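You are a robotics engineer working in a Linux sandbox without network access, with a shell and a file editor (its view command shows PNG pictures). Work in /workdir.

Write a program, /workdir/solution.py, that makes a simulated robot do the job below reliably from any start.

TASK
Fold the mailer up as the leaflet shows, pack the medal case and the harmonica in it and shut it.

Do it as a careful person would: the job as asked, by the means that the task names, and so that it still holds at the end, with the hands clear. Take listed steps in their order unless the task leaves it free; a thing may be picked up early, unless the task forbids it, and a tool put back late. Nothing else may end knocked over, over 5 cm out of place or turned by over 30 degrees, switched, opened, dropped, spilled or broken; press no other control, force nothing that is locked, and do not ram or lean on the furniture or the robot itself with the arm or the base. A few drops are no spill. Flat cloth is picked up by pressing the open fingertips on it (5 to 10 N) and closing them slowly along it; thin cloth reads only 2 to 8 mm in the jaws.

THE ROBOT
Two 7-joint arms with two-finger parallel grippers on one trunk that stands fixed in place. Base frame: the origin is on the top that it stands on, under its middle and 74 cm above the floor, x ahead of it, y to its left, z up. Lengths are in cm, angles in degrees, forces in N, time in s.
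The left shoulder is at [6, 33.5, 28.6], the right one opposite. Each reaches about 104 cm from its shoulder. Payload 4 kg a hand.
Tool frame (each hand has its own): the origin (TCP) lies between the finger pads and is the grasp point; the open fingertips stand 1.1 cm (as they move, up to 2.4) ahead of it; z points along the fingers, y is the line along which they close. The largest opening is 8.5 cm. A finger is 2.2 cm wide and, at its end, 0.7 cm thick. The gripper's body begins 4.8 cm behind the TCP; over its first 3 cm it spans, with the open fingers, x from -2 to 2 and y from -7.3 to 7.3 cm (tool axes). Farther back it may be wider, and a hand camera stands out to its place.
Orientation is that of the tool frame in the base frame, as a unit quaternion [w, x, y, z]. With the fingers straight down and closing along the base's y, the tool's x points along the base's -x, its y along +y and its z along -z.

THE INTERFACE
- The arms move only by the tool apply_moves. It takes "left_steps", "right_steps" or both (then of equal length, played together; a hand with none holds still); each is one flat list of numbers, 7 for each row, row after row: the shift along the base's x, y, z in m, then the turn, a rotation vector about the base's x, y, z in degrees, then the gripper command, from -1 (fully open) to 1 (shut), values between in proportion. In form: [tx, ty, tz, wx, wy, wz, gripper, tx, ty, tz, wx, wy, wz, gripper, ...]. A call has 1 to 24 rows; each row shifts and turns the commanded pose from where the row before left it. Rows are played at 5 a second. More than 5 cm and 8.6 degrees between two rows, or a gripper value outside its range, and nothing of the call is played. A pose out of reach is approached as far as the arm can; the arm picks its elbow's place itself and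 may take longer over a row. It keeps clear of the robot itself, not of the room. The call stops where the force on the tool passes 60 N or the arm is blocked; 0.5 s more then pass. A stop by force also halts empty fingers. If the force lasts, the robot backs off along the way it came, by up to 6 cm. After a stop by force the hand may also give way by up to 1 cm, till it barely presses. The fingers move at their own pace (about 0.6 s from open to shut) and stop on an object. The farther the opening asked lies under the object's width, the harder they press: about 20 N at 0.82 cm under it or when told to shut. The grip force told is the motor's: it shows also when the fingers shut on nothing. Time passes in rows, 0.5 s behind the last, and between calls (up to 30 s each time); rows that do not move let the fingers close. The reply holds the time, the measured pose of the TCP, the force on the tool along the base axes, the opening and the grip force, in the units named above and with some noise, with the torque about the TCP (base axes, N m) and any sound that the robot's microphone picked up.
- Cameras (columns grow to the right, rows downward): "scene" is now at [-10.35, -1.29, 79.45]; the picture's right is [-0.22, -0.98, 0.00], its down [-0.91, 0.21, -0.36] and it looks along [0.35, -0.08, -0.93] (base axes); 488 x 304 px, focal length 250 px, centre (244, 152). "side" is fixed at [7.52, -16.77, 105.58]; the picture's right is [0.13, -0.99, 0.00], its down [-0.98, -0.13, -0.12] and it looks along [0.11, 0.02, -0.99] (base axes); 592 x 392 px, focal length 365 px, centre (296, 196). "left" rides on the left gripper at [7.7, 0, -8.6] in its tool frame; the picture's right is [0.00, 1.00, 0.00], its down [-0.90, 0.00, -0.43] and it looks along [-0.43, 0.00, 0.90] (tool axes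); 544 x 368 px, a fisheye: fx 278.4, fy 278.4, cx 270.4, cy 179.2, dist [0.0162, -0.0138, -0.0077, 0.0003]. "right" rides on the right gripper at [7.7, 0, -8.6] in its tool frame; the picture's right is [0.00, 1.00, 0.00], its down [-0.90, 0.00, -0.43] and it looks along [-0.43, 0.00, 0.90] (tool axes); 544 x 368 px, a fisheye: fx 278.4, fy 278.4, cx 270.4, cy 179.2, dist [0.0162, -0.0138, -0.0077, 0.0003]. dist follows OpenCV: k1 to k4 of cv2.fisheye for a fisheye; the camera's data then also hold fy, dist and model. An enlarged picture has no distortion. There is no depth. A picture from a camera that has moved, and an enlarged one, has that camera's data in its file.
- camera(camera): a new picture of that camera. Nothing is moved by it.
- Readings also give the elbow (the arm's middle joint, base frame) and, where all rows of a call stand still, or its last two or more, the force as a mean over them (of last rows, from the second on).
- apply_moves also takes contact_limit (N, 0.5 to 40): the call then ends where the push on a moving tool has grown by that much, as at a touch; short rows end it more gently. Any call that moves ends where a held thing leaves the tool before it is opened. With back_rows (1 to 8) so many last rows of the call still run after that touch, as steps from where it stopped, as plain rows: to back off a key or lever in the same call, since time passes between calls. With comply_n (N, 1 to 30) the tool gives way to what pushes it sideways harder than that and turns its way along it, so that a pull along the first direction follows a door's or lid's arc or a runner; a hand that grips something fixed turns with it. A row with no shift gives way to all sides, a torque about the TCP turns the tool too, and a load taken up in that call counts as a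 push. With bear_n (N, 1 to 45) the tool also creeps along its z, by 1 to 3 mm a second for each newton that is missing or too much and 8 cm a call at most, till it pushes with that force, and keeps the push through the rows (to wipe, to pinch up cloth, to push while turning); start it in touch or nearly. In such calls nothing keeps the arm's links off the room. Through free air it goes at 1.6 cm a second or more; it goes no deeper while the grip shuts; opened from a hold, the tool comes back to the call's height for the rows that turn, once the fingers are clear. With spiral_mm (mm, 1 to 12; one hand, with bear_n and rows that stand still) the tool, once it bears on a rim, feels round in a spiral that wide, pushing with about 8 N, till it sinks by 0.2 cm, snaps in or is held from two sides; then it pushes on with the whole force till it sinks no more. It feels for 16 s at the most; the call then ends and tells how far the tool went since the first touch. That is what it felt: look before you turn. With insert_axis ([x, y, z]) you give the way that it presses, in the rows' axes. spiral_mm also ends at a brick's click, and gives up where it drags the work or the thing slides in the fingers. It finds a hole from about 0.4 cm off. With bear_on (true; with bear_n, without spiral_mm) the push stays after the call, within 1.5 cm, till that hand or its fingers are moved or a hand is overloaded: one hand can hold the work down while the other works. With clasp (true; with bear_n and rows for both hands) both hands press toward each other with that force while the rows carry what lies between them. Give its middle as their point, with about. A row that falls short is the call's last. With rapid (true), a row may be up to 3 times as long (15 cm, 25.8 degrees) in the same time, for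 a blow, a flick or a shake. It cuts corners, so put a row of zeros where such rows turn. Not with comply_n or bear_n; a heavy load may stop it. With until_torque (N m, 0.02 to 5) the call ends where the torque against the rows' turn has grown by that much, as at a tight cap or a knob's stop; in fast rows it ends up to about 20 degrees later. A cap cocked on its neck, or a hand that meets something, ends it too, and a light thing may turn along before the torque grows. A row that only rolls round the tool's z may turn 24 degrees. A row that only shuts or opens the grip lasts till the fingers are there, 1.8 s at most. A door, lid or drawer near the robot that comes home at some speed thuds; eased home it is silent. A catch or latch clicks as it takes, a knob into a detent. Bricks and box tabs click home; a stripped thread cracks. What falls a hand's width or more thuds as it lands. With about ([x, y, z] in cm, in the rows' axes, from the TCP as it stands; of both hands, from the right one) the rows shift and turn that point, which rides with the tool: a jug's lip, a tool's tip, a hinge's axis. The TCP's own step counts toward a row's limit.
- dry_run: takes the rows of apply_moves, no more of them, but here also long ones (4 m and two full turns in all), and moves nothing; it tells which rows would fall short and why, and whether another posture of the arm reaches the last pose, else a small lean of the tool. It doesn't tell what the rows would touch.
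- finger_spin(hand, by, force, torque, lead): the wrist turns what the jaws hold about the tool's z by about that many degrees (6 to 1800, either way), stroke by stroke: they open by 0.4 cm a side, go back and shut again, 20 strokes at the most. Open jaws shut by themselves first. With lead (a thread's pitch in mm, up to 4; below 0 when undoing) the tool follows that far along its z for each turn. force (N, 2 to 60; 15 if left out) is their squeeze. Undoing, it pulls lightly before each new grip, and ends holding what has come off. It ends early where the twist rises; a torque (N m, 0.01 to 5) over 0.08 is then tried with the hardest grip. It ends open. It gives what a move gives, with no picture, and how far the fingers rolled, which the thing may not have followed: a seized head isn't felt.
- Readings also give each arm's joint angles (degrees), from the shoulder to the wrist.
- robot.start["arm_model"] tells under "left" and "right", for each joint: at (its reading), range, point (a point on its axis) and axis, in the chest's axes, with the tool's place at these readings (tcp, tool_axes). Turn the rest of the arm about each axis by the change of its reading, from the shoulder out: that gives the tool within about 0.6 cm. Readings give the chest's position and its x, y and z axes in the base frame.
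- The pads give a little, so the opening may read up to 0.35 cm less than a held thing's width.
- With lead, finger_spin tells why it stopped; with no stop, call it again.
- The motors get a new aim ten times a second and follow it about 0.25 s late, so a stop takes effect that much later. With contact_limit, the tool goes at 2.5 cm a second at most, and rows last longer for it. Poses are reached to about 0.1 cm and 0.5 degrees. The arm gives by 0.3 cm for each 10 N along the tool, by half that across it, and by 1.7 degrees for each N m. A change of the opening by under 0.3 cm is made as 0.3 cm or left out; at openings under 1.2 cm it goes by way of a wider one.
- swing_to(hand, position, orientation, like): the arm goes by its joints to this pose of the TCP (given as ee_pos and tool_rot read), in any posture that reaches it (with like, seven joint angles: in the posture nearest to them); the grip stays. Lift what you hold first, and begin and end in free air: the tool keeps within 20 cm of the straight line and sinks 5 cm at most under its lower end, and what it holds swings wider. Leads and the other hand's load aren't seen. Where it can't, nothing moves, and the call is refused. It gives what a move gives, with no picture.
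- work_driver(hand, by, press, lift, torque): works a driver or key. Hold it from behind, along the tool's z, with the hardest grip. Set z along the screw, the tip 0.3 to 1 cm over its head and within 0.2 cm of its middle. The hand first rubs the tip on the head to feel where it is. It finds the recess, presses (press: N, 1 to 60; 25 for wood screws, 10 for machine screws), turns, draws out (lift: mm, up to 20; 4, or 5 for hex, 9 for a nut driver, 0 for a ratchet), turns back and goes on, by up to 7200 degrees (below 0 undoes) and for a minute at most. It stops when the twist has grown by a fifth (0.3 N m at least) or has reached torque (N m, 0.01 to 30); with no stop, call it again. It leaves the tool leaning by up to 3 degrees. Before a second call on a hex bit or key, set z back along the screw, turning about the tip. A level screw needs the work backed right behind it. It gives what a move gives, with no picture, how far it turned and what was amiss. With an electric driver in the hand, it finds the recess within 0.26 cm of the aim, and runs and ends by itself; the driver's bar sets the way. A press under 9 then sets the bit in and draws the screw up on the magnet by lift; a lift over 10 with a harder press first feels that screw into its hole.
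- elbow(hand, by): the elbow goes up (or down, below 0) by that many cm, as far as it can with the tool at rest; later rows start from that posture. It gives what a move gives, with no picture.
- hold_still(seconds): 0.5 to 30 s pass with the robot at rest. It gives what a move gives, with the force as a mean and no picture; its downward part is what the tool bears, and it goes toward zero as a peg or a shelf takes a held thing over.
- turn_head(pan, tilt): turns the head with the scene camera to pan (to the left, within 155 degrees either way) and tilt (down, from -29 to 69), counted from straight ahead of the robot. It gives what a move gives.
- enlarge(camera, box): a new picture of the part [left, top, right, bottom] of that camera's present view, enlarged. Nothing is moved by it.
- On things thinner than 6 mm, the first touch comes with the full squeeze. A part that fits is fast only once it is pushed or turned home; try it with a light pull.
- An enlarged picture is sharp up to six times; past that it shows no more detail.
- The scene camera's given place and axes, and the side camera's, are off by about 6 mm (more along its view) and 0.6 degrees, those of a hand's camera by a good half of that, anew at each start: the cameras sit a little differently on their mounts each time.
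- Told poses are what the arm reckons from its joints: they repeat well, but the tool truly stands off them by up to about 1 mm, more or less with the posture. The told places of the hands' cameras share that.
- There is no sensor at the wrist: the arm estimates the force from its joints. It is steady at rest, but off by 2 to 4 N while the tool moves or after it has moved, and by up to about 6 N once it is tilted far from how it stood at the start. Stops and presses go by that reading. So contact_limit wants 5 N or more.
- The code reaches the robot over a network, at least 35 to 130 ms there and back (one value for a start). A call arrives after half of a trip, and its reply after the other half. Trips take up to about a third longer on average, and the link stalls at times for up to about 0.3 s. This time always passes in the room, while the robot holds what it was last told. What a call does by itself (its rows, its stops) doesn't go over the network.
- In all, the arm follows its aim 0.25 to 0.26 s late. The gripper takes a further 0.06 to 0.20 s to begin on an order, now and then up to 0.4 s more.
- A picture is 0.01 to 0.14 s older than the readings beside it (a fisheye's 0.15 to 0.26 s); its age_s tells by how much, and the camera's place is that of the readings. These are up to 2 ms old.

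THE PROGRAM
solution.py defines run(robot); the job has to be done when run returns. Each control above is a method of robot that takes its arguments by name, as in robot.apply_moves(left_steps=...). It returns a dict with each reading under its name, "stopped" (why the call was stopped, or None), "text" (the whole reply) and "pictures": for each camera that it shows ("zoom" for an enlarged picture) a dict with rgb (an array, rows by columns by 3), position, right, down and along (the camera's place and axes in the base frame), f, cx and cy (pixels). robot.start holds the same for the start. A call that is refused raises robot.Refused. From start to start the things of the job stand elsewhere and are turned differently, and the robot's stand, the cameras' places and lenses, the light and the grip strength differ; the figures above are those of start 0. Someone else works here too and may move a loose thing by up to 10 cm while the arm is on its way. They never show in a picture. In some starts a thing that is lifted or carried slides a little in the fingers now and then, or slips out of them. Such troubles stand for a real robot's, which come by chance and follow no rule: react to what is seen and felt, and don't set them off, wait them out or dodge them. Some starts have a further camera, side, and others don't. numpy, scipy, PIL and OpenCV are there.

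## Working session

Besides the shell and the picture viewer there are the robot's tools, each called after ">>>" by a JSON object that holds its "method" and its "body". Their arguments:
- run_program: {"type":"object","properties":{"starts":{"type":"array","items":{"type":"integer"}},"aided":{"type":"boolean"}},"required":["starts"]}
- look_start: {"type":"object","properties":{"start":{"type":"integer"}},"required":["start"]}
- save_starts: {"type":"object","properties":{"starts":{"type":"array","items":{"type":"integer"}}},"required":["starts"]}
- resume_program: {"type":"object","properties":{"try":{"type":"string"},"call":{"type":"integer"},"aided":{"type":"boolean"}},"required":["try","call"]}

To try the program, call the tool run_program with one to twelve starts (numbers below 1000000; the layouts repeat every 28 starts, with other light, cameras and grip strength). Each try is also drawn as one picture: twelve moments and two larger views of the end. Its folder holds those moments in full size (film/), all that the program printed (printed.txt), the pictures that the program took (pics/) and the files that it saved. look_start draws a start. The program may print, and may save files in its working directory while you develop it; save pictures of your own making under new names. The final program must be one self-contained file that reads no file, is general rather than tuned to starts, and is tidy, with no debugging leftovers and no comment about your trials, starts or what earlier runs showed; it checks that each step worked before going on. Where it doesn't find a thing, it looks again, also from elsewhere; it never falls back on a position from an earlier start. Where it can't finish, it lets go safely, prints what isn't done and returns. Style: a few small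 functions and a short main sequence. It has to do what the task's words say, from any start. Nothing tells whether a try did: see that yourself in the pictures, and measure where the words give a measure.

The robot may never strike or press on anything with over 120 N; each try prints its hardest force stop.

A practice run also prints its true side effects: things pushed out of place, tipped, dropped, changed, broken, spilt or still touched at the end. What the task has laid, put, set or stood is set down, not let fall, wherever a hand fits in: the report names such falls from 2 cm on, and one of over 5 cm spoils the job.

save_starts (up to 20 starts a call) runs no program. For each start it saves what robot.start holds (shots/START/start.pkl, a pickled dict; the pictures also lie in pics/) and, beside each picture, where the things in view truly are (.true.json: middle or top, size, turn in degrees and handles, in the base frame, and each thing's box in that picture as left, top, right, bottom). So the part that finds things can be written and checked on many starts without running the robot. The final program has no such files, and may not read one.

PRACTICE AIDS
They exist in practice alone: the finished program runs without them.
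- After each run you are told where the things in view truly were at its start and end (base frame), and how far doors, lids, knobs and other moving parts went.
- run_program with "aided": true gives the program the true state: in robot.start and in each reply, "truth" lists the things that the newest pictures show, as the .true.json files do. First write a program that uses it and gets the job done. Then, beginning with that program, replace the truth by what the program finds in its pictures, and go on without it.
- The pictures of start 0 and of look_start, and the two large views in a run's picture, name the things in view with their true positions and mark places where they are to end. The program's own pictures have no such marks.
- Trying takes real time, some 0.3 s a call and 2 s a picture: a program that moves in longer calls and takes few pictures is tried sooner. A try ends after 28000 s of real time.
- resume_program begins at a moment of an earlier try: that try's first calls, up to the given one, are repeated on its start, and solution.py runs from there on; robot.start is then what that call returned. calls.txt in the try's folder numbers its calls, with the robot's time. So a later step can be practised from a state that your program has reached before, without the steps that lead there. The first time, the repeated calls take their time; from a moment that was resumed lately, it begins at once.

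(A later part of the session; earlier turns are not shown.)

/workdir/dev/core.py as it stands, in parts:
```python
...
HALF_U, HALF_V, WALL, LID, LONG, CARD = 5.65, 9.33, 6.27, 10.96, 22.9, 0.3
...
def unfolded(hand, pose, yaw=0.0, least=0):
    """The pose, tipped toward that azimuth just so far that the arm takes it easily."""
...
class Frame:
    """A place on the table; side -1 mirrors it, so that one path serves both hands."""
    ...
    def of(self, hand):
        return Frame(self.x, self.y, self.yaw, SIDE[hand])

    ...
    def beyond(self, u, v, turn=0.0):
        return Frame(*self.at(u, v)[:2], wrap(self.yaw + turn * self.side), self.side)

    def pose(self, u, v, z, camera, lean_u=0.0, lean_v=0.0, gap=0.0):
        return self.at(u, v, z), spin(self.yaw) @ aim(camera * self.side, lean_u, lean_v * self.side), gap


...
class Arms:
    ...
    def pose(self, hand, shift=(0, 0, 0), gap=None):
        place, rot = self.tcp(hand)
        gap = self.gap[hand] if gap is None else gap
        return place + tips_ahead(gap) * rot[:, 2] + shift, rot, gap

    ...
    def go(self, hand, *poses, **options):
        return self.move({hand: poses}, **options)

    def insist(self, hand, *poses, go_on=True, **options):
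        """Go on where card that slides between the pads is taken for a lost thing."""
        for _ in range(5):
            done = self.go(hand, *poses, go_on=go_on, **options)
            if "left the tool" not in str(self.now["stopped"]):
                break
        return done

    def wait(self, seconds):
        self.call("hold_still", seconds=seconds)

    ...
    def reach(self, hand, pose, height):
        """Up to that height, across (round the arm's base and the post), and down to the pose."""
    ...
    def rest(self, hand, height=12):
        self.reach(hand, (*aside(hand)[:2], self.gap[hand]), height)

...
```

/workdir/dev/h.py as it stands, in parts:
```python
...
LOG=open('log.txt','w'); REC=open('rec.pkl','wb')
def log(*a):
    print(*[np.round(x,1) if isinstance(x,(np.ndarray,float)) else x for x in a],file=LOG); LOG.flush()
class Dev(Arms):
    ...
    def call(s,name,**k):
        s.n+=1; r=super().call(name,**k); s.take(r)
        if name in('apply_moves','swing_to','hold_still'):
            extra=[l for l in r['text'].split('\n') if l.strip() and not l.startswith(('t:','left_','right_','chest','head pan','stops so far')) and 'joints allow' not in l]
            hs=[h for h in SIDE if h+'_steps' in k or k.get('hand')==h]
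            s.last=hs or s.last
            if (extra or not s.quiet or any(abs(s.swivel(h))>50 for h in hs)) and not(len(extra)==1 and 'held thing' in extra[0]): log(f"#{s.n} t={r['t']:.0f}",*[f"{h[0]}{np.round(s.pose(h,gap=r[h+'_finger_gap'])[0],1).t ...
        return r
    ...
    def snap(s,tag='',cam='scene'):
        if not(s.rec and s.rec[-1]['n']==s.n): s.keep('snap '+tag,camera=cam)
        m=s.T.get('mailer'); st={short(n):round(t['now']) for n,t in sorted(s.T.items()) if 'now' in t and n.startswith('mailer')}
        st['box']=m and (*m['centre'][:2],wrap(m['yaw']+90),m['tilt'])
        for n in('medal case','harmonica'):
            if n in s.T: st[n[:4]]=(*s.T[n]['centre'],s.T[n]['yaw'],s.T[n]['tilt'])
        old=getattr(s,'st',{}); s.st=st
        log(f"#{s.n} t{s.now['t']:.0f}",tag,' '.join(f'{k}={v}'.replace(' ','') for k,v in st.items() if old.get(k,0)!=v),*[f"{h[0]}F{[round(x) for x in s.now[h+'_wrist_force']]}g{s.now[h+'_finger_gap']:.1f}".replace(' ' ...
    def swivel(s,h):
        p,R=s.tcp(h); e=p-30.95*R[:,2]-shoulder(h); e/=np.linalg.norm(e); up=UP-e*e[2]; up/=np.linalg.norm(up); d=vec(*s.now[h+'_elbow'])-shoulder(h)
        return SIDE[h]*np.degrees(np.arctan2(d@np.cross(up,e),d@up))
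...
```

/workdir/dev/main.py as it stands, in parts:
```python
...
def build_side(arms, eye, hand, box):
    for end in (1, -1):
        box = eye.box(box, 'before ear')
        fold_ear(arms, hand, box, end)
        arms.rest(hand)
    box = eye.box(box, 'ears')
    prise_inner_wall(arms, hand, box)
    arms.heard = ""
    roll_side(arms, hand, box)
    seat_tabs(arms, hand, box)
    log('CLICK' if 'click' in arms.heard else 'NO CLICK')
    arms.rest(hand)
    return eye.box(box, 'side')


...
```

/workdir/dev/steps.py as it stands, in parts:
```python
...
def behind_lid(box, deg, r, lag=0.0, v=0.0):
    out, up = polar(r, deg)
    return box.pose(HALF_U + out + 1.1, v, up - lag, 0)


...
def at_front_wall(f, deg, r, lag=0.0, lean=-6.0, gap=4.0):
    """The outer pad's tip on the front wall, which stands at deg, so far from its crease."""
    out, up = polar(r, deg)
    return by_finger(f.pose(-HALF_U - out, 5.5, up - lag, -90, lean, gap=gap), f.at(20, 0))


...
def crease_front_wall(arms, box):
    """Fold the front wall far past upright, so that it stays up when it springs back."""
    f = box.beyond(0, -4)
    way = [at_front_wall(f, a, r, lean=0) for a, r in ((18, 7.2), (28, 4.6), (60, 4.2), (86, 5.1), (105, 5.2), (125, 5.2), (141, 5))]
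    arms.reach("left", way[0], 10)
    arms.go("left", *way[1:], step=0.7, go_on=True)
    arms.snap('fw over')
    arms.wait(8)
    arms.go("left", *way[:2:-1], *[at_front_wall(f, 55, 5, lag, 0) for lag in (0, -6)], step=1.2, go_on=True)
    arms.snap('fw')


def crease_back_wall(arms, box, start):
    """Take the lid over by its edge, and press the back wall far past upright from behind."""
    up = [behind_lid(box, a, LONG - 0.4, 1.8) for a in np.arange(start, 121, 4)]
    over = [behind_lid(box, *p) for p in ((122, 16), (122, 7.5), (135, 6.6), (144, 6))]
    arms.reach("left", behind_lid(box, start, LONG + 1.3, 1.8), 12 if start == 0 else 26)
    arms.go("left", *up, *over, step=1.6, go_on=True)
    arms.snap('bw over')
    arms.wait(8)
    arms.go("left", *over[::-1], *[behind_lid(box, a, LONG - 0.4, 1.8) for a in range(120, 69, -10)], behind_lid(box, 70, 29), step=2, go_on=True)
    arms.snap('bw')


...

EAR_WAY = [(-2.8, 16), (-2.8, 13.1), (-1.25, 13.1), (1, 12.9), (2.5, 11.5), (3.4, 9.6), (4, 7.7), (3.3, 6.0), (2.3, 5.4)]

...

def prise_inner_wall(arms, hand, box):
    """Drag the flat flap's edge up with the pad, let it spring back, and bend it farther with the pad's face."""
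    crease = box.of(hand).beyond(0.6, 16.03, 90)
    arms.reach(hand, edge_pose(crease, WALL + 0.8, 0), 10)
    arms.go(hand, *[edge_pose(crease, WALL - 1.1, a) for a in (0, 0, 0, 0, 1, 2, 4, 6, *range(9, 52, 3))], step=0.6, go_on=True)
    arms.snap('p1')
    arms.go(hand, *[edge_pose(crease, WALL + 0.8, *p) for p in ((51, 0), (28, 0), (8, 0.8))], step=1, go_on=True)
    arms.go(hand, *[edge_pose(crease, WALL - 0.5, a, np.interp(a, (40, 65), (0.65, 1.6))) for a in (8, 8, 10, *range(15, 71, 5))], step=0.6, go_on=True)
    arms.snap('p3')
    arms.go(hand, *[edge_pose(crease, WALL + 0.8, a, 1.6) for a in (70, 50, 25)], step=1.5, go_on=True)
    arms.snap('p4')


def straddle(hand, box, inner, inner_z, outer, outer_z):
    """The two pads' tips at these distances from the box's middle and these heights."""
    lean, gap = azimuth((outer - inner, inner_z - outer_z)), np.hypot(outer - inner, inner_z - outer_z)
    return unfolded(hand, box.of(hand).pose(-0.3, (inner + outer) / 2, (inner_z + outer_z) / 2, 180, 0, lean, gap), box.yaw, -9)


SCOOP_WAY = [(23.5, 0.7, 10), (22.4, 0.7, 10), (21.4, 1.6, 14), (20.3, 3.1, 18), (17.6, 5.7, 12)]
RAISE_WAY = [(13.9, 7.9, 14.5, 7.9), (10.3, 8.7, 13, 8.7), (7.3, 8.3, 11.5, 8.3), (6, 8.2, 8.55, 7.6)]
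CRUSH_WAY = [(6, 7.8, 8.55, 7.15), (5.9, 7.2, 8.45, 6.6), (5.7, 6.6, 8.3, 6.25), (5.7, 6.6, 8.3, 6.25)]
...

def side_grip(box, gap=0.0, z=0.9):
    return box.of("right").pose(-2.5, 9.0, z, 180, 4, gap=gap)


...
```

>>> {"method": "resume_program", "body": {"try": "066_start19", "call": 167, "aided": true}}

```text
start 19: the program ran to its end; ended at 377 s after 40 calls; force stops 0; side effects: kb box is still touched; kb box right inner is still touched; kb box left side is still touched; kb box right roll is still touched; picture: runs/069_start19/film.png
truly, at the start (base frame, cm): mailer middle [20.2, -0.4, 0.2], turned 63.0 degrees; medal case middle [16.4, -39.7, 1.0], turned -122.0 degrees; mailer inside top [19.9, -0.2, 0.3], turned 63.0 degrees; harmonica middle [28.0, 41.8, 1.0], turned 156.0 degrees; mailer right front ear middle [33.2, 5.8, 0.2], turned to -0.0 degrees (shut 90.0, open 0.0); mailer right inner wall middle [29.1, 16.8, 0.2], turned to 0.0 degrees (shut 90.0, open 0.0); mailer right wall top middle [27.5, 13.8, 0.2], turned to 0.0 degrees (shut 90.0, open 0.0); mailer right outer wall middle [25.9, 10.7, 0.2], turned to -0.0 degrees (shut 90.0, open 0.0); mailer front wall middle [28.0, -4.4, 0.2], turned to 0.0 degrees (shut 90.0, open 0.0); mailer right back ear middle [17.8, 13.8, 0.2], turned to 0.0 degrees (shut 90.0, open 0.0); fan vane middle [-1.5, -78.7, 3.0], turned -90.0 degrees; fan vane middle [-1.5, -66.3, 3.0], turned 90.0 degrees; mailer back wall middle [12.4, 3.6, 0.2], turned to -0.0 degrees (shut 90.0, open 0.0); mailer right lid wing middle [9.5, 16.9, 0.2], turned to 0.0 degrees (shut 90.0, open 0.0)
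truly, at the end (base frame, cm): mailer middle [22.6, 3.9, 0.2], turned -74.0 degrees; medal case middle [23.7, -38.4, 1.0], turned 61.0 degrees; mailer inside top [23.0, 4.0, 0.3], turned -74.0 degrees; harmonica middle [28.0, 41.8, 1.0], turned 156.0 degrees; mailer right wall top middle [25.1, -4.8, 6.5], turned to 76.4 degrees (shut 90.0, open 0.0); mailer right inner wall middle [24.9, -4.0, 3.6], turned to 94.3 degrees (shut 90.0, open 0.0); mailer right outer wall middle [25.2, -5.1, 3.3], turned to 89.1 degrees (shut 90.0, open 0.0); mailer right front ear middle [21.7, -5.7, 3.5], turned to 89.3 degrees (shut 90.0, open 0.0); mailer left outer wall middle [19.2, 15.9, 0.1], turned to -0.1 degrees (shut 90.0, open 0.0); mailer right back ear middle [28.4, -3.8, 3.4], turned to 89.4 degrees (shut 90.0, open 0.0); mailer left front ear middle [13.6, 13.3, 3.1], turned to -0.9 degrees (shut 90.0, open 0.0); mailer left wall top middle [18.2, 19.3, 0.1], turned to 0.8 degrees (shut 90.0, open 0.0); mailer left back ear middle [25.3, 16.6, 3.1], turned to -4.5 degrees (shut 90.0, open 0.0); mailer right lid wing middle [31.2, -4.6, 11.9], turned to 0.0 degrees (shut 90.0, open 0.0); mailer front wall middle [16.8, 2.2, 3.2], turned to 82.3 degrees (shut 90.0, open 0.0); mailer left inner wall middle [17.3, 22.6, 0.2], turned to 0.0 degrees (shut 90.0, open 0.0)
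truly, parts that move: mailer right front ear turns from 90 (shut) to 0 (open) degrees: -0 at the start, -0 to 100.8 on the way, 89.3 at the end; mailer right inner wall turns from 90 (shut) to 0 (open) degrees: 0 at the start, 0 to 122.5 on the way, 94.3 at the end; mailer right wall top turns from 90 (shut) to 0 (open) degrees: 0 at the start, 0 to 77.5 on the way, 76.4 at the end; mailer right outer wall turns from 90 (shut) to 0 (open) degrees: -0 at the start, -0 to 90 on the way, 89.1 at the end; mailer front wall turns from 90 (shut) to 0 (open) degrees: 0 at the start, 0 to 84.4 on the way, 82.3 at the end; mailer right back ear turns from 90 (shut) to 0 (open) degrees: 0 at the start, 0 to 92.3 on the way, 89.4 at the end; mailer back wall turns from 90 (shut) to 0 (open) degrees: -0 at the start, -0 to 84.7 on the way, 84.7 at the end; mailer right lid wing turns from 90 (shut) to 0 (open) degrees: 0 at the start, 0 to 0 on the way, 0 at the end
```

```bash
cd /workdir; dev/lg
```

```text
DV 0.2
#9 t347 (14.2,7.9,0) RIW=58 ROW=39
#11 t350 (10.5,8.5,0) RIW=67 ROW=60
#13 t351 (9,7.4,0) RIW=90 ROW=66 RWT=12 rF[2,-1,3]g0.0
#15 t352 (8.7,6.6,0) RIW=102 ROW=67 rF[3,0,6]g0.0
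#17 t353 (8.4,5.9,0) RFE=101 ROW=72 rF[-1,0,22]g0.0
#20 t363 (8.8,6.2,0) FW=84 RFE=89 RIW=105 ROW=67 RWT=11 rF[-1,-1,12]g0.0
#22 t364 (9,8.5,0) FW=82 RFE=88 RIW=84 ROW=62 RWT=5
#24 t366 (6.5,9,14.5,9) RIW=61 ROW=39 RWT=0
#26 t368 (6.5,9,14.5,4.5) RIW=91 ROW=32 RWT=7 rF[0,-4,7]g8.5
#28 t370 (5.6,7.5,9.6,5.9) RFE=91 RIW=84 ROW=86 rF[2,0,5]g4.6
#30 t371 (7.9,7.2,9.6,6.3) RIW=90 ROW=82 rF[-1,-2,5]g2.1
#32 t372 (7.9,6,9.6,5.65) RFE=89 RIW=117 ROW=87 RWT=13 rF[1,0,10]g2.0
#34 t373 (7.9,5,9.6,5) RFE=90 RIW=122 ROW=90 RWT=19 rF[-3,-1,27]g2.2
#36 t375 (7.9,3,9.6,3) RBE=90 RFE=89 RIW=88 ROW=89 RWT=78 rF[6,5,17]g3.5
#38 t376 (7.9,1.2,9.6,1.2) RBE=89 RIW=94 RWT=76 rF[4,2,43]g3.5
#40 t377 (8.5,1.2,9.5,1.2)  rF[2,5,42]g3.5
0 clicks
```

```bash
cd /workdir; tail -3 runs/067_start19/calls.txt; cat > dev/y.py <<'E'

def run(robot):
    arms=Dev(robot); arms.quiet=True; arms.snap(); hand='right'
    box=Frame(22.6,3.9,16).beyond(0,-DV); arms.gap[hand]=GAP
    LOG.truncate(0); LOG.seek(0); log('DV',DV)
    last=None
    for p in WAY:
        if p=='wait': arms.wait(8); continue
        arms.insist(hand,straddle(hand,box,*p) if len(p)==4 else unfolded(hand, box.of(hand).pose(-0.3, p[0], p[1], 180, 0, p[2]), box.yaw, -9),step=0.5)
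        if p!=last: arms.snap(str(p).replace(' ',''))
        last=p
    log(arms.heard.count('click'),'clicks')
E
cat > dev/xp.py <<'E'
DV=0.25; GAP=2.3
WAY=[(7.5, 2.8, 10.2, 2.8), (8.62, 2.8, 9.38, 2.8), (8.62, 1.8, 9.38, 1.8), (8.62, 0.7, 9.38, 0.7), (8.2,0.7,9.7,0.7),(8.2,3.5,9.7,3.5),(9,3.5,9,3.5),(9,2.5,9,2.5),(9,1.5,9,1.5),(9,0.7,9,0.7),(7.5, 1, 10.5, 1)]
E
dev/mk items steps xp y
```

```text
204 366.5 s apply_moves
205 366.5 s camera
206 368.7 s turn_head
```

>>> {"method": "resume_program", "body": {"try": "067_start19", "call": 205, "aided": true}}

```text
start 19: the program ran to its end; ended at 381 s after 23 calls; force stops 0; side effects: kb box is still touched; kb box right inner is still touched; kb box left side is still touched; picture: runs/070_start19/film.png
truly, at the start (base frame, cm): mailer middle [20.2, -0.4, 0.2], turned 63.0 degrees; medal case middle [16.4, -39.7, 1.0], turned -122.0 degrees; mailer inside top [19.9, -0.2, 0.3], turned 63.0 degrees; harmonica middle [28.0, 41.8, 1.0], turned 156.0 degrees; mailer right front ear middle [33.2, 5.8, 0.2], turned to -0.0 degrees (shut 90.0, open 0.0); mailer right inner wall middle [29.1, 16.8, 0.2], turned to 0.0 degrees (shut 90.0, open 0.0); mailer right wall top middle [27.5, 13.8, 0.2], turned to 0.0 degrees (shut 90.0, open 0.0); mailer right outer wall middle [25.9, 10.7, 0.2], turned to -0.0 degrees (shut 90.0, open 0.0); mailer front wall middle [28.0, -4.4, 0.2], turned to 0.0 degrees (shut 90.0, open 0.0); mailer right back ear middle [17.8, 13.8, 0.2], turned to 0.0 degrees (shut 90.0, open 0.0); fan vane middle [-1.5, -78.7, 3.0], turned -90.0 degrees; fan vane middle [-1.5, -66.3, 3.0], turned 90.0 degrees; mailer back wall middle [12.4, 3.6, 0.2], turned to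 -0.0 degrees (shut 90.0, open 0.0); mailer right lid wing middle [9.5, 16.9, 0.2], turned to 0.0 degrees (shut 90.0, open 0.0)
truly, at the end (base frame, cm): mailer middle [22.6, 3.9, 0.2], turned -74.0 degrees; medal case middle [23.7, -38.4, 1.0], turned 61.0 degrees; mailer inside top [23.0, 4.0, 0.3], turned -74.0 degrees; harmonica middle [28.0, 41.8, 1.0], turned 156.0 degrees; mailer right outer wall middle [25.2, -5.1, 3.3], turned to 89.5 degrees (shut 90.0, open 0.0); mailer right inner wall middle [24.9, -4.1, 3.7], turned to 106.6 degrees (shut 90.0, open 0.0); mailer right front ear middle [21.7, -5.8, 3.5], turned to 89.4 degrees (shut 90.0, open 0.0); mailer right wall top middle [25.1, -4.8, 6.6], turned to 64.7 degrees (shut 90.0, open 0.0); mailer right back ear middle [28.5, -3.8, 3.4], turned to 89.4 degrees (shut 90.0, open 0.0); mailer left outer wall middle [19.2, 15.9, 0.1], turned to -0.1 degrees (shut 90.0, open 0.0); mailer left front ear middle [13.6, 13.3, 3.1], turned to -0.9 degrees (shut 90.0, open 0.0); mailer left wall top middle [18.2, 19.3, 0.1], turned to 0.8 degrees (shut 90.0, open 0.0); mailer left back ear middle [25.4, 16.6, 3.1], turned to -4.5 degrees (shut 90.0, open 0.0); mailer front wall middle [16.8, 2.2, 3.2], turned to 82.3 degrees (shut 90.0, open 0.0); mailer left inner wall middle [17.3, 22.5, 0.2], turned to 0.0 degrees (shut 90.0, open 0.0); mailer right lid wing middle [31.3, -4.6, 11.9], turned to 0.0 degrees (shut 90.0, open 0.0)
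truly, parts that move: mailer right front ear turns from 90 (shut) to 0 (open) degrees: -0 at the start, -0 to 110 on the way, 89.4 at the end; mailer right inner wall turns from 90 (shut) to 0 (open) degrees: 0 at the start, 0 to 117.1 on the way, 106.6 at the end; mailer right wall top turns from 90 (shut) to 0 (open) degrees: 0 at the start, 0 to 75.5 on the way, 64.7 at the end; mailer right outer wall turns from 90 (shut) to 0 (open) degrees: -0 at the start, -0 to 93 on the way, 89.5 at the end; mailer front wall turns from 90 (shut) to 0 (open) degrees: 0 at the start, 0 to 82.4 on the way, 82.3 at the end; mailer right back ear turns from 90 (shut) to 0 (open) degrees: 0 at the start, 0 to 130.4 on the way, 89.4 at the end; mailer back wall turns from 90 (shut) to 0 (open) degrees: -0 at the start, -0 to 84.7 on the way, 84.7 at the end; mailer right lid wing turns from 90 (shut) to 0 (open) degrees: 0 at the start, 0 to 0 on the way, 0 at the end
```

```bash
cd /workdir; dev/lg
```

```text
DV 0.2
#3 t368 (7.5,2.8,10.2,2.8) RIW=100 RWT=68 rF[0,3,1]g2.6
#5 t369 (8.62,2.8,9.38,2.8) RBE=90 RFE=90 RIW=112 ROW=90 rF[0,5,1]g0.9
#7 t370 (8.62,1.8,9.38,1.8) RIW=111 RWT=69 rF[-1,5,12]g0.9
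#9 t372 (8.62,0.7,9.38,0.7) RIW=110 RWT=70 rF[0,2,10]g0.9
#11 t373 (8.2,0.7,9.7,0.7) RWT=69
#13 t375 (8.2,3.5,9.7,3.5) RIW=114 RWT=63 rF[1,4,-1]g1.5
#15 t376 (9,3.5,9,3.5) RIW=117 rF[0,5,1]g0.9
#17 t377 (9,2.5,9,2.5)  rF[-4,-1,27]g0.9
#19 t378 (9,1.5,9,1.5) RIW=113 RWT=67 rF[-4,-4,43]g0.9
#21 t379 (9,0.7,9,0.7) RIW=111 RWT=69 rF[-4,-1,43]g0.9
#23 t381 (7.5,1,10.5,1) RBE=89 RFE=89 RIW=107 RWT=65
0 clicks
```

```bash
cd /workdir; cat > dev/xp.py <<'E'
DV=0.25
WAY=[*RAISE_WAY[:3],(6,8.2,8.7,7.6),(6,7.8,8.7,7.1),(5.9,7.2,8.45,6.6),(5.7,6.7,8,6.25),(8,6.1,8,6.1),(8.1,5.7,8.1,5.7),(8.5,5.7,8.5,5.7),'wait',(8.5,7,8.5,7),(5.8,6.9,14,7.3),(5.8,6.7,14,4.8),(5.6,6.6,9.6,5.9),(7.8,6.7,9.6,6.3),(7.8,5,9.6,5),(7.8,3,9.6,3),(8.62,3,9.38,3),(8.62,1.8,9.38,1.8),(8.62,0.7,9.38,0.7),(7.3,1,10.7,1)]
E
dev/mk items steps xp x
```

```text
(no output)
```

>>> {"method": "resume_program", "body": {"try": "066_start19", "call": 167, "aided": true}}

```text
start 19: the program ran to its end; ended at 383 s after 51 calls; force stops 0; side effects: kb box is still touched; kb box right inner is still touched; kb box left side is still touched; picture: runs/071_start19/film.png
truly, at the start (base frame, cm): mailer middle [20.2, -0.4, 0.2], turned 63.0 degrees; medal case middle [16.4, -39.7, 1.0], turned -122.0 degrees; mailer inside top [19.9, -0.2, 0.3], turned 63.0 degrees; harmonica middle [28.0, 41.8, 1.0], turned 156.0 degrees; mailer right front ear middle [33.2, 5.8, 0.2], turned to -0.0 degrees (shut 90.0, open 0.0); mailer right inner wall middle [29.1, 16.8, 0.2], turned to 0.0 degrees (shut 90.0, open 0.0); mailer right wall top middle [27.5, 13.8, 0.2], turned to 0.0 degrees (shut 90.0, open 0.0); mailer right outer wall middle [25.9, 10.7, 0.2], turned to -0.0 degrees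 (shut 90.0, open 0.0); mailer front wall middle [28.0, -4.4, 0.2], turned to 0.0 degrees (shut 90.0, open 0.0); mailer right back ear middle [17.8, 13.8, 0.2], turned to 0.0 degrees (shut 90.0, open 0.0); fan vane middle [-1.5, -78.7, 3.0], turned -90.0 degrees; fan vane middle [-1.5, -66.3, 3.0], turned 90.0 degrees; mailer back wall middle [12.4, 3.6, 0.2], turned to -0.0 degrees (shut 90.0, open 0.0); mailer right lid wing middle [9.5, 16.9, 0.2], turned to 0.0 degrees (shut 90.0, open 0.0)
truly, at the end (base frame, cm): mailer middle [22.6, 3.9, 0.2], turned -74.0 degrees; medal case middle [23.7, -38.4, 1.0], turned 61.0 degrees; mailer inside top [23.0, 4.0, 0.3], turned -74.0 degrees; harmonica middle [28.0, 41.8, 1.0], turned 156.0 degrees; mailer right outer wall middle [25.2, -5.1, 3.3], turned to 89.3 degrees (shut 90.0, open 0.0); mailer right inner wall middle [24.9, -4.0, 3.7], turned to 103.7 degrees (shut 90.0, open 0.0); mailer right front ear middle [21.7, -5.8, 3.5], turned to 89.4 degrees (shut 90.0, open 0.0); mailer right wall top middle [25.1, -4.8, 6.6], turned to 66.4 degrees (shut 90.0, open 0.0); mailer left outer wall middle [19.2, 15.9, 0.1], turned to -0.1 degrees (shut 90.0, open 0.0); mailer right back ear middle [28.6, -3.8, 3.5], turned to 89.4 degrees (shut 90.0, open 0.0); mailer left front ear middle [13.6, 13.3, 3.1], turned to -0.9 degrees (shut 90.0, open 0.0); mailer left wall top middle [18.2, 19.3, 0.1], turned to 0.8 degrees (shut 90.0, open 0.0); mailer left back ear middle [25.5, 16.7, 3.1], turned to -4.5 degrees (shut 90.0, open 0.0); mailer front wall middle [16.8, 2.2, 3.2], turned to 82.1 degrees (shut 90.0, open 0.0); mailer left inner wall middle [17.3, 22.6, 0.2], turned to 0.0 degrees (shut 90.0, open 0.0); mailer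 right lid wing middle [31.7, -4.4, 11.9], turned to 0.0 degrees (shut 90.0, open 0.0)
truly, parts that move: mailer right front ear turns from 90 (shut) to 0 (open) degrees: -0 at the start, -0 to 115.9 on the way, 89.4 at the end; mailer right inner wall turns from 90 (shut) to 0 (open) degrees: 0 at the start, 0 to 111.7 on the way, 103.7 at the end; mailer right wall top turns from 90 (shut) to 0 (open) degrees: 0 at the start, 0 to 77.9 on the way, 66.4 at the end; mailer right outer wall turns from 90 (shut) to 0 (open) degrees: -0 at the start, -0 to 93.6 on the way, 89.3 at the end; mailer front wall turns from 90 (shut) to 0 (open) degrees: 0 at the start, 0 to 82.1 on the way, 82.1 at the end; mailer right back ear turns from 90 (shut) to 0 (open) degrees: 0 at the start, 0 to 139 on the way, 89.4 at the end; mailer back wall turns from 90 (shut) to 0 (open) degrees: -0 at the start, -0 to 84.7 on the way, 84.7 at the end; mailer right lid wing turns from 90 (shut) to 0 (open) degrees: 0 at the start, 0 to 0 on the way, 0 at the end
```

```bash
cd /workdir; dev/lg
```

```text
DV 0.2
#9 t347 (13.9,7.9,14.5,7.9) RIW=62 ROW=39
#11 t349 (10.3,8.7,13,8.7) RIW=64 ROW=62 RWT=12
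#13 t350 (7.3,8.3,11.5,8.3) RIW=67 ROW=81 RWT=11 rF[0,0,3]g4.2
#15 t352 (6,8.2,8.7,7.6) FW=81 RIW=62 ROW=90 RWT=10
#17 t353 (6,7.8,8.7,7.1) RIW=66 rF[0,2,6]g2.8
#19 t354 (5.9,7.2,8.45,6.6) RBE=124 RFE=108 RIW=52 ROW=93 RWT=26 rF[0,-3,11]g2.7
#21 t356 (5.7,6.7,8,6.25) RBE=139 RFE=116 RIW=40 ROW=94 RWT=47 rF[2,-6,19]g2.3
#23 t356 (8,6.1,8,6.1) RBE=132 RFE=104 RIW=31 ROW=92 RWT=67 rF[-1,-1,18]g0.0
#25 t357 (8.1,5.7,8.1,5.7) RBE=134 RIW=19 RWT=76 rF[-4,0,25]g0.0
#27 t358 (8.5,5.7,8.5,5.7) RBE=127 RFE=97 RIW=18 ROW=90 RWT=77 rF[-4,3,23]g0.0
#31 t369 (8.5,7,8.5,7) RBE=92 RFE=91 RIW=33 ROW=87 RWT=56
#33 t370 (5.8,6.9,14,7.3) RIW=45 ROW=76 RWT=59
#35 t372 (5.8,6.7,14,4.8) RBE=91 RIW=48 ROW=72 RWT=61
#37 t374 (5.6,6.6,9.6,5.9) RBE=92 RIW=45 ROW=86 RWT=56
#39 t375 (7.8,6.7,9.6,6.3) RIW=46 RWT=58 rF[0,1,4]g1.8
#41 t377 (7.8,5,9.6,5) RBE=89 RFE=89 RIW=74 ROW=88 RWT=75 rF[0,2,8]g1.8
#43 t378 (7.8,3,9.6,3) RIW=98 ROW=89 RWT=72 rF[2,3,6]g1.8
#45 t380 (8.62,3,9.38,3) FW=82 RBE=90 RFE=90 RIW=109 ROW=90 RWT=69 rF[1,7,3]g1.0
#47 t381 (8.62,1.8,9.38,1.8) RIW=111 rF[0,2,17]g0.9
#49 t382 (8.62,0.7,9.38,0.7) RIW=112 RWT=68 rF[1,2,17]g0.9
#51 t383 (7.3,1,10.7,1) RBE=89 RFE=89 RIW=104 ROW=89 RWT=66
0 clicks
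```

```bash
cd /workdir; grep -n "pinched" runs/058_start19/solution.py | cut -c1-260; cat > dev/xp.py <<'E'
DV=0.25; GAP=0
WAY=[(8.1,5.4,8.1,5.4),(8.1,5.1,8.1,5.1),(8.5,5.2,8.5,5.2),'wait',(8.5,7,8.5,7),(5.8,6.9,14,7.3),(5.8,6.7,14,4.8),(5.6,6.6,9.6,5.9),(7.7,6.7,9.6,6.3),(7.7,5,9.6,5),(7.5,3,9.6,3),(7.3,0.8,9.6,0.8),(8,0.8,9.5,0.8),(8.3,0.8,9.5,0.8),(8.6,0.8,9.4,0.8),(7.3,1,10.7,1)]
E
dev/mk items steps xp y
```

```text
306:    """Fold the pinched front wall far past upright, so that it stays up when it springs back."""
424:        arms.snap('pinched')
```

>>> {"method": "resume_program", "body": {"try": "071_start19", "call": 192, "aided": true}}

```text
start 19: the program ran to its end; ended at 360 s after 5 calls; force stops 1, the hardest at 60 N; side effects: kb box is still touched; kb box right inner is still touched; kb box left side is still touched; picture: runs/072_start19/film.png
truly, at the start (base frame, cm): mailer middle [20.2, -0.4, 0.2], turned 63.0 degrees; medal case middle [16.4, -39.7, 1.0], turned -122.0 degrees; mailer inside top [19.9, -0.2, 0.3], turned 63.0 degrees; harmonica middle [28.0, 41.8, 1.0], turned 156.0 degrees; mailer right front ear middle [33.2, 5.8, 0.2], turned to -0.0 degrees (shut 90.0, open 0.0); mailer right inner wall middle [29.1, 16.8, 0.2], turned to 0.0 degrees (shut 90.0, open 0.0); mailer right wall top middle [27.5, 13.8, 0.2], turned to 0.0 degrees (shut 90.0, open 0.0); mailer right outer wall middle [25.9, 10.7, 0.2], turned to -0.0 degrees (shut 90.0, open 0.0); mailer front wall middle [28.0, -4.4, 0.2], turned to 0.0 degrees (shut 90.0, open 0.0); mailer right back ear middle [17.8, 13.8, 0.2], turned to 0.0 degrees (shut 90.0, open 0.0); fan vane middle [-1.5, -78.7, 3.0], turned -90.0 degrees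; fan vane middle [-1.5, -66.3, 3.0], turned 90.0 degrees; mailer back wall middle [12.4, 3.6, 0.2], turned to -0.0 degrees (shut 90.0, open 0.0); mailer right lid wing middle [9.5, 16.9, 0.2], turned to 0.0 degrees (shut 90.0, open 0.0)
truly, at the end (base frame, cm): mailer middle [22.6, 3.9, 0.2], turned -74.0 degrees; medal case middle [23.7, -38.4, 1.0], turned 61.0 degrees; mailer inside top [23.0, 4.0, 0.3], turned -74.0 degrees; harmonica middle [28.0, 41.8, 1.0], turned 156.0 degrees; mailer right wall top middle [25.0, -4.8, 6.6], turned to 66.3 degrees (shut 90.0, open 0.0); mailer right inner wall middle [24.1, -1.6, 6.0], turned to 38.8 degrees (shut 90.0, open 0.0); mailer left outer wall middle [19.2, 16.0, 0.2], turned to -0.0 degrees (shut 90.0, open 0.0); mailer left front ear middle [13.5, 13.3, 3.1], turned to -0.9 degrees (shut 90.0, open 0.0); mailer right outer wall middle [25.1, -5.1, 3.3], turned to 89.4 degrees (shut 90.0, open 0.0); mailer right front ear middle [21.5, -5.7, 3.5], turned to 90.9 degrees (shut 90.0, open 0.0); mailer right back ear middle [28.5, -3.6, 3.5], turned to 93.2 degrees (shut 90.0, open 0.0); mailer left wall top middle [18.3, 19.3, 0.2], turned to 0.7 degrees (shut 90.0, open 0.0); mailer right lid wing middle [31.7, -4.4, 11.9], turned to 0.0 degrees (shut 90.0, open 0.0); mailer left back ear middle [25.5, 16.7, 3.1], turned to -4.5 degrees (shut 90.0, open 0.0); mailer front wall middle [16.7, 2.3, 3.2], turned to 81.0 degrees (shut 90.0, open 0.0); mailer left inner wall middle [17.3, 22.6, 0.2], turned to 0.0 degrees (shut 90.0, open 0.0)
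truly, parts that move: mailer right front ear turns from 90 (shut) to 0 (open) degrees: -0 at the start, -0 to 115.9 on the way, 90.9 at the end; mailer right inner wall turns from 90 (shut) to 0 (open) degrees: 0 at the start, 0 to 67.1 on the way, 38.8 at the end; mailer right wall top turns from 90 (shut) to 0 (open) degrees: 0 at the start, 0 to 77.8 on the way, 66.3 at the end; mailer right outer wall turns from 90 (shut) to 0 (open) degrees: -0 at the start, -0 to 93.6 on the way, 89.4 at the end; mailer front wall turns from 90 (shut) to 0 (open) degrees: 0 at the start, 0 to 81.5 on the way, 81 at the end; mailer right back ear turns from 90 (shut) to 0 (open) degrees: 0 at the start, 0 to 139 on the way, 93.2 at the end; mailer back wall turns from 90 (shut) to 0 (open) degrees: -0 at the start, -0 to 84.7 on the way, 84.7 at the end; mailer right lid wing turns from 90 (shut) to 0 (open) degrees: 0 at the start, 0 to 0 on the way, 0 at the end
```

```bash
cd /workdir; dev/lg
```

```text
DV 0.2
#3 t359 (8.1,5.4,8.1,5.4) RFE=105 RIW=16 RWT=78 rF[-5,-1,54]g0.0
#4 t=360 r[24.5, -3.9, 6.9] F[0, -1, 7] g0.0 j56,23,-10,130,26,24,108 sw5 e15,-20,68 stopped in row 1 (right hand): the force on the tool passed its limit at 60 N (the readings are from after the stop); th
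#5 t360 ABORT RBE=94 RFE=91 RIW=39 ROW=89 RWT=66 rF[0,-1,7]g0.0
```

```bash
cd /workdir; cat > dev/xp.py <<'E'
DV=0.25; GAP=1.8
WAY=[(8.6,5.2,9.45,5.2),(8.6,5.2,9.45,5.2),(8.6,4.4,9.45,4.4),(8.6,3.6,9.45,3.6),(8.6,2.8,9.45,2.8),(8.6,2,9.45,2),(8.6,1.2,9.45,1.2),(7.3,1.2,10.7,1.2)]
E
dev/mk items steps xp y
```

```text
(no output)
```

>>> {"method": "resume_program", "body": {"try": "071_start19", "call": 208, "aided": true}}

```text
start 19: the program ran to its end; ended at 385 s after 16 calls; force stops 0; side effects: kb box is still touched; kb box right inner is still touched; kb box left side is still touched; picture: runs/073_start19/film.png
truly, at the start (base frame, cm): mailer middle [20.2, -0.4, 0.2], turned 63.0 degrees; medal case middle [16.4, -39.7, 1.0], turned -122.0 degrees; mailer inside top [19.9, -0.2, 0.3], turned 63.0 degrees; harmonica middle [28.0, 41.8, 1.0], turned 156.0 degrees; mailer right front ear middle [33.2, 5.8, 0.2], turned to -0.0 degrees (shut 90.0, open 0.0); mailer right inner wall middle [29.1, 16.8, 0.2], turned to 0.0 degrees (shut 90.0, open 0.0); mailer right wall top middle [27.5, 13.8, 0.2], turned to 0.0 degrees (shut 90.0, open 0.0); mailer right outer wall middle [25.9, 10.7, 0.2], turned to -0.0 degrees (shut 90.0, open 0.0); mailer front wall middle [28.0, -4.4, 0.2], turned to 0.0 degrees (shut 90.0, open 0.0); mailer right back ear middle [17.8, 13.8, 0.2], turned to 0.0 degrees (shut 90.0, open 0.0); fan vane middle [-1.5, -78.7, 3.0], turned -90.0 degrees; fan vane middle [-1.5, -66.3, 3.0], turned 90.0 degrees; mailer back wall middle [12.4, 3.6, 0.2], turned to -0.0 degrees (shut 90.0, open 0.0); mailer right lid wing middle [9.5, 16.9, 0.2], turned to 0.0 degrees (shut 90.0, open 0.0)
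truly, at the end (base frame, cm): mailer middle [22.6, 3.9, 0.2], turned -74.0 degrees; medal case middle [23.7, -38.4, 1.0], turned 61.0 degrees; mailer inside top [23.0, 4.0, 0.3], turned -74.0 degrees; harmonica middle [28.0, 41.8, 1.0], turned 156.0 degrees; mailer right outer wall middle [25.2, -5.1, 3.3], turned to 89.8 degrees (shut 90.0, open 0.0); mailer right inner wall middle [24.9, -4.1, 3.7], turned to 105.4 degrees (shut 90.0, open 0.0); mailer right front ear middle [21.7, -5.8, 3.5], turned to 89.5 degrees (shut 90.0, open 0.0); mailer right wall top middle [25.1, -4.8, 6.6], turned to 66.4 degrees (shut 90.0, open 0.0); mailer left outer wall middle [19.2, 15.9, 0.1], turned to -0.1 degrees (shut 90.0, open 0.0); mailer right back ear middle [28.6, -3.8, 3.5], turned to 89.5 degrees (shut 90.0, open 0.0); mailer left front ear middle [13.6, 13.2, 3.1], turned to -0.9 degrees (shut 90.0, open 0.0); mailer left wall top middle [18.2, 19.3, 0.1], turned to 0.8 degrees (shut 90.0, open 0.0); mailer left back ear middle [25.5, 16.7, 3.1], turned to -4.5 degrees (shut 90.0, open 0.0); mailer front wall middle [16.8, 2.2, 3.2], turned to 82.1 degrees (shut 90.0, open 0.0); mailer left inner wall middle [17.3, 22.5, 0.2], turned to 0.0 degrees (shut 90.0, open 0.0); mailer right lid wing middle [31.7, -4.5, 11.9], turned to 0.0 degrees (shut 90.0, open 0.0)
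truly, parts that move: mailer right front ear turns from 90 (shut) to 0 (open) degrees: -0 at the start, -0 to 104.2 on the way, 89.5 at the end; mailer right inner wall turns from 90 (shut) to 0 (open) degrees: 0 at the start, 0 to 110.8 on the way, 105.4 at the end; mailer right wall top turns from 90 (shut) to 0 (open) degrees: 0 at the start, 0 to 77.9 on the way, 66.4 at the end; mailer right outer wall turns from 90 (shut) to 0 (open) degrees: -0 at the start, -0 to 92.3 on the way, 89.8 at the end; mailer front wall turns from 90 (shut) to 0 (open) degrees: 0 at the start, 0 to 82.1 on the way, 82.1 at the end; mailer right back ear turns from 90 (shut) to 0 (open) degrees: 0 at the start, 0 to 133.6 on the way, 89.5 at the end; mailer back wall turns from 90 (shut) to 0 (open) degrees: -0 at the start, -0 to -0 on the way, -0 at the end; mailer right lid wing turns from 90 (shut) to 0 (open) degrees: 0 at the start, 0 to 0 on the way, 0 at the end
```

```bash
cd /workdir; dev/lg
```

```text
DV 0.2
#3 t378 (8.6,5.2,9.45,5.2) RIW=98 ROW=89 RWT=74 rF[0,9,3]g1.1
#6 t380 (8.6,4.4,9.45,4.4) FW=82 RIW=101 RWT=72 rF[0,8,19]g1.1
#8 t380 (8.6,3.6,9.45,3.6)  rF[0,5,23]g1.2
#10 t382 (8.6,2.8,9.45,2.8)  rF[-2,7,25]g1.3
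#12 t383 (8.6,2,9.45,2) RBE=90 RFE=90 RIW=104 ROW=90 RWT=71 rF[-1,5,25]g1.3
#14 t384 (8.6,1.2,9.45,1.2) RIW=111 RWT=69 rF[-1,7,11]g0.9
#16 t385 (7.3,1.2,10.7,1.2) RIW=105 RWT=66
0 clicks
```

```bash
cd /workdir
cat > dev/x.py <<'E'

def run(robot):
    arms=Dev(robot); arms.quiet=True; arms.snap()
    box=arms.box(); f = box.beyond(0, -4)
    way = [at_front_wall(f, a, r, lean=0) for a, r in ((18, 7.2), (28, 4.6), (60, 4.2), (86, 5.1), (105, 5.2), (125, 5.2), (141, 5))]
    arms.go("left", *way[1:], step=0.7, go_on=True); arms.snap()
    for a in (145,149,153,157):
        arms.go("left", at_front_wall(f,a,5,lean=0), step=0.3, go_on=True); arms.snap(str(a))
        if arms.now['left_wrist_force'][2]>32: break
    arms.wait(12); arms.snap()
    arms.go("left", *way[:2:-1], *[at_front_wall(f, 55, 5, lag, 0) for lag in (0, -6)], step=1.2, go_on=True)
    arms.snap('fw')
    up = [behind_lid(box, a, LONG - 0.4, 1.8) for a in np.arange(0, 121, 4)]
    over = [behind_lid(box, *p) for p in ((122, 16), (122, 7.5), (135, 6.6), (144, 6))]
    arms.reach("left", behind_lid(box, 0, LONG + 1.3, 1.8), 12)
    arms.go("left", *up, *over, step=1.6, go_on=True); arms.snap()
    for a in (147,150,153,156):
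        arms.go("left", behind_lid(box,a,6), step=0.3, go_on=True); arms.snap(str(a))
        if arms.now['left_wrist_force'][2]>36: break
    arms.wait(12); arms.snap()
    arms.go("left", *over[::-1], *[behind_lid(box, a, LONG - 0.4, 1.8) for a in range(120, 69, -10)], behind_lid(box, 70, 29), step=2, go_on=True)
    arms.snap('bw')
E
dev/mk items steps x; sed -n 80,87p runs/066_start19/calls.txt
```

```text
80 133.7 s enlarge
81 134.4 s apply_moves
82 137.8 s apply_moves
83 138.6 s elbow
84 142.6 s apply_moves
85 147.3 s apply_moves
86 147.4 s camera
87 155.9 s hold_still
```

>>> {"method": "resume_program", "body": {"try": "066_start19", "call": 84, "aided": true}}

```text
start 19: the program ran to its end; ended at 209 s after 35 calls; force stops 0; side effects: kb box right inner is still touched; picture: runs/074_start19/film.png
truly, at the start (base frame, cm): mailer middle [20.2, -0.4, 0.2], turned 63.0 degrees; medal case middle [16.4, -39.7, 1.0], turned -122.0 degrees; mailer inside top [19.9, -0.2, 0.3], turned 63.0 degrees; harmonica middle [28.0, 41.8, 1.0], turned 156.0 degrees; mailer right front ear middle [33.2, 5.8, 0.2], turned to -0.0 degrees (shut 90.0, open 0.0); mailer right inner wall middle [29.1, 16.8, 0.2], turned to 0.0 degrees (shut 90.0, open 0.0); mailer right wall top middle [27.5, 13.8, 0.2], turned to 0.0 degrees (shut 90.0, open 0.0); mailer right outer wall middle [25.9, 10.7, 0.2], turned to -0.0 degrees (shut 90.0, open 0.0); mailer front wall middle [28.0, -4.4, 0.2], turned to 0.0 degrees (shut 90.0, open 0.0); mailer right back ear middle [17.8, 13.8, 0.2], turned to 0.0 degrees (shut 90.0, open 0.0); fan vane middle [-1.5, -78.7, 3.0], turned -90.0 degrees; fan vane middle [-1.5, -66.3, 3.0], turned 90.0 degrees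; mailer back wall middle [12.4, 3.6, 0.2], turned to -0.0 degrees (shut 90.0, open 0.0); mailer right lid wing middle [9.5, 16.9, 0.2], turned to 0.0 degrees (shut 90.0, open 0.0)
truly, at the end (base frame, cm): mailer middle [22.6, 3.7, 0.2], turned -74.0 degrees; medal case middle [23.7, -38.4, 1.0], turned 61.0 degrees; mailer inside top [23.0, 3.8, 0.3], turned -74.0 degrees; harmonica middle [28.0, 41.8, 1.0], turned 156.0 degrees; mailer right inner wall middle [28.1, -14.9, 0.1], turned to 0.8 degrees (shut 90.0, open 0.0); mailer right wall top middle [27.1, -11.7, 0.1], turned to -0.7 degrees (shut 90.0, open 0.0); mailer right outer wall middle [26.2, -8.3, 0.2], turned to -0.0 degrees (shut 90.0, open 0.0); mailer right back ear middle [32.2, -5.1, 3.3], turned to -31.9 degrees (shut 90.0, open 0.0); mailer right front ear middle [18.8, -9.2, 2.9], turned to -22.0 degrees (shut 90.0, open 0.0); mailer right lid wing middle [29.3, -5.3, 11.8], turned to 0.0 degrees (shut 90.0, open 0.0); mailer tuck flap middle [24.6, 4.3, 19.9], turned to 1.1 degrees (shut 90.0, open 0.0); mailer back wall middle [27.7, 5.2, 3.3], turned to 95.7 degrees (shut 90.0, open 0.0); mailer front wall middle [16.5, 1.9, 3.2], turned to 76.0 degrees (shut 90.0, open 0.0); mailer lid middle [26.3, 4.8, 11.8], turned to 6.3 degrees (shut 90.0, open 0.0); mailer left lid wing middle [23.3, 14.9, 11.8], turned to 0.0 degrees (shut 90.0, open 0.0); mailer left back ear middle [25.9, 16.2, 3.3], turned to -31.9 degrees (shut 90.0, open 0.0)
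truly, parts that move: mailer right front ear turns from 90 (shut) to 0 (open) degrees: -0 at the start, -44.6 to -0 on the way, -22 at the end; mailer right inner wall turns from 90 (shut) to 0 (open) degrees: 0 at the start, 0 to 0.8 on the way, 0.8 at the end; mailer right wall top turns from 90 (shut) to 0 (open) degrees: 0 at the start, -0.7 to 0 on the way, -0.7 at the end; mailer right outer wall turns from 90 (shut) to 0 (open) degrees: -0 at the start, -0 to 0.4 on the way, -0 at the end; mailer front wall turns from 90 (shut) to 0 (open) degrees: 0 at the start, 0 to 152.5 on the way, 76 at the end; mailer right back ear turns from 90 (shut) to 0 (open) degrees: 0 at the start, -59.1 to 0.4 on the way, -31.9 at the end; mailer back wall turns from 90 (shut) to 0 (open) degrees: -0 at the start, -0 to 156.3 on the way, 95.7 at the end; mailer right lid wing turns from 90 (shut) to 0 (open) degrees: 0 at the start, 0 to 0 on the way, 0 at the end
```

```bash
cd /workdir; dev/lg
```

```text
#1 t143  FW=36 RIW=1 RWT=-1 box=(22.5,3.7,17.0,0) meda=(23.7,-38.4,1.0,61.0,0) harm=(28.0,41.8,1.0,156.0,0)
#3 t147  FW=136 LFE=-2 RFE=-2 box=(22.9,3.8,16.0,0) lF[-2,2,8]g4.0
#5 t148 145 FW=139 LFE=-5 RFE=-5 lF[-3,0,9]g4.1
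#7 t150 149 FW=142 LFE=-9 RFE=-9 lF[-4,0,13]g4.1
#9 t150 153 FW=145 LFE=-15 RFE=-15 lF[-4,3,17]g4.1
#11 t152 157 FW=147 LFE=-21 RFE=-21 lF[-5,1,22]g4.2
#13 t164  FW=152 LFE=-45 RFE=-45 lF[-2,1,12]g4.1
#15 t168 fw FW=91 LFE=-22 RFE=-22
#22 t185  BW=141 LBE=-6 D=16 RBE=-6 TF=1 box=(22.6,3.7,16.0,0) lF[2,1,22]g0.0
#24 t186 147 BW=144 FW=90 LBE=-14 D=12 RBE=-14 lF[0,1,22]g0.0
#26 t187 150 BW=146 LBE=-20 D=8 RBE=-20 lF[0,2,22]g0.0
#28 t188 153 BW=148 FW=89 LBE=-26 D=4 RBE=-26 lF[2,4,26]g0.0
#30 t189 156 BW=150 LBE=-31 D=0 RBE=-31 lF[1,4,29]g0.0
#32 t202  BW=156 FW=76 LBE=-59 D=-5 RBE=-59 lF[-3,0,16]g0.0
#35 t209 bw BW=96 LBE=-32 D=6 RBE=-32
```

```bash
cd /workdir; python - <<'E'
s=open('dev/steps.py').read()
s=s.replace("(125, 5.2), (141, 5))]","(125, 5.2), (141, 5), (150, 5))]").replace("(135, 6.6), (144, 6))]","(135, 6.6), (146.5, 6))]")
s=s.replace("""    arms.snap('fw over')
    arms.wait(8)""","""    arms.wait(11)
    arms.snap('fw over')""").replace("""    arms.snap('bw over')
    arms.wait(8)""","""    arms.wait(11)
    arms.snap('bw over')""")
s=s.replace("EAR_WAY = [(-2.8, 16), (-2.8, 13.1),","EAR_WAY = [(-3.3, 16), (-3.3, 13.1),")
a=s.index('RAISE_WAY ='); b=s.index('def side_grip')
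s=s[:a]+'''RAISE_WAY = [(13.9, 7.9, 14.5, 7.9), (10.3, 8.7, 13, 8.7), (7.3, 8.3, 11.5, 8.3), (6, 8.2, 8.7, 7.6)]
CRUSH_WAY = [(6, 7.8, 8.7, 7.1), (5.9, 7.2, 8.45, 6.6), (5.7, 6.7, 8, 6.25), (8, 6.1, 8, 6.1), (8.1, 5.8, 8.1, 5.8), *[(8.5, 5.8, 8.5, 5.8)] * 12]
STRADDLE_WAY = [(8.5, 7, 8.5, 7), (5.8, 6.9, 14, 7.3), (5.8, 6.7, 14, 4.8), (5.6, 6.6, 9.6, 5.9), (7.8, 6.7, 9.6, 6.3), (7.9, 5.1, 9.6, 5.1)]
WIPE_WAY = [*[(8.6, z, 9.45, z) for z in (5.1, 5.1, 4, 3, 2, 1, 0.6)], *[(7.3, 0.8, 10.7, 0.8)] * 3, (7.3, 8, 10.7, 8)]


def roll_side(arms, hand, box):
    """Scoop the side up, crush its top creases, and wipe the inner wall down inside."""
    scoop = [unfolded(hand, box.of(hand).pose(-0.3, v, z, 180, 0, lean), box.yaw, -9) for v, z, lean in SCOOP_WAY]
    arms.reach(hand, scoop[0], 5)
    arms.go(hand, *scoop[1:], *[straddle(hand, box, *p) for p in RAISE_WAY], step=1, go_on=True)
    arms.snap('up')
    for part in CRUSH_WAY, STRADDLE_WAY:
        arms.insist(hand, *[straddle(hand, box, *p) for p in part], step=0.5)
        arms.snap('part')
    for p in WIPE_WAY:
        arms.insist(hand, straddle(hand, box, *p), step=0.5)
        arms.snap('w')


def seat_tabs(arms, hand, box):
    """Press on the double wall's top."""
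    arms.go(hand, *[straddle(hand, box, 8.9, z, 8.9, z) for z in (8, 8, 8, 8, 6.9, 6.1, 6.1, 6.1, 8.5)], step=0.4, go_on=True)
    arms.snap('seated')


'''+s[b:]
open('dev/steps.py','w').write(s)
s=open('dev/main.py').read()
s=s.replace("""    prise_inner_wall(arms, hand, box)
""","""    prise_inner_wall(arms, hand, box)
    arms.rest(hand)
    box = eye.box(box, 'prised')
""").replace("    log('CLICK' if 'click' in arms.heard else 'NO CLICK')\n","    log('CLICK' if 'click' in arms.heard else 'NO CLICK')\n    if 'click' not in arms.heard: return 1/0\n")
open('dev/main.py','w').write(s)
s=open('dev/h.py').read()
s=s.replace("any(abs(s.swivel(h))>50 for h in hs)","any(abs(s.swivel(h))>85 for h in hs)")
open('dev/h.py','w').write(s)
E
dev/mk items steps lid eye0 main
```

```text
(no output)
```

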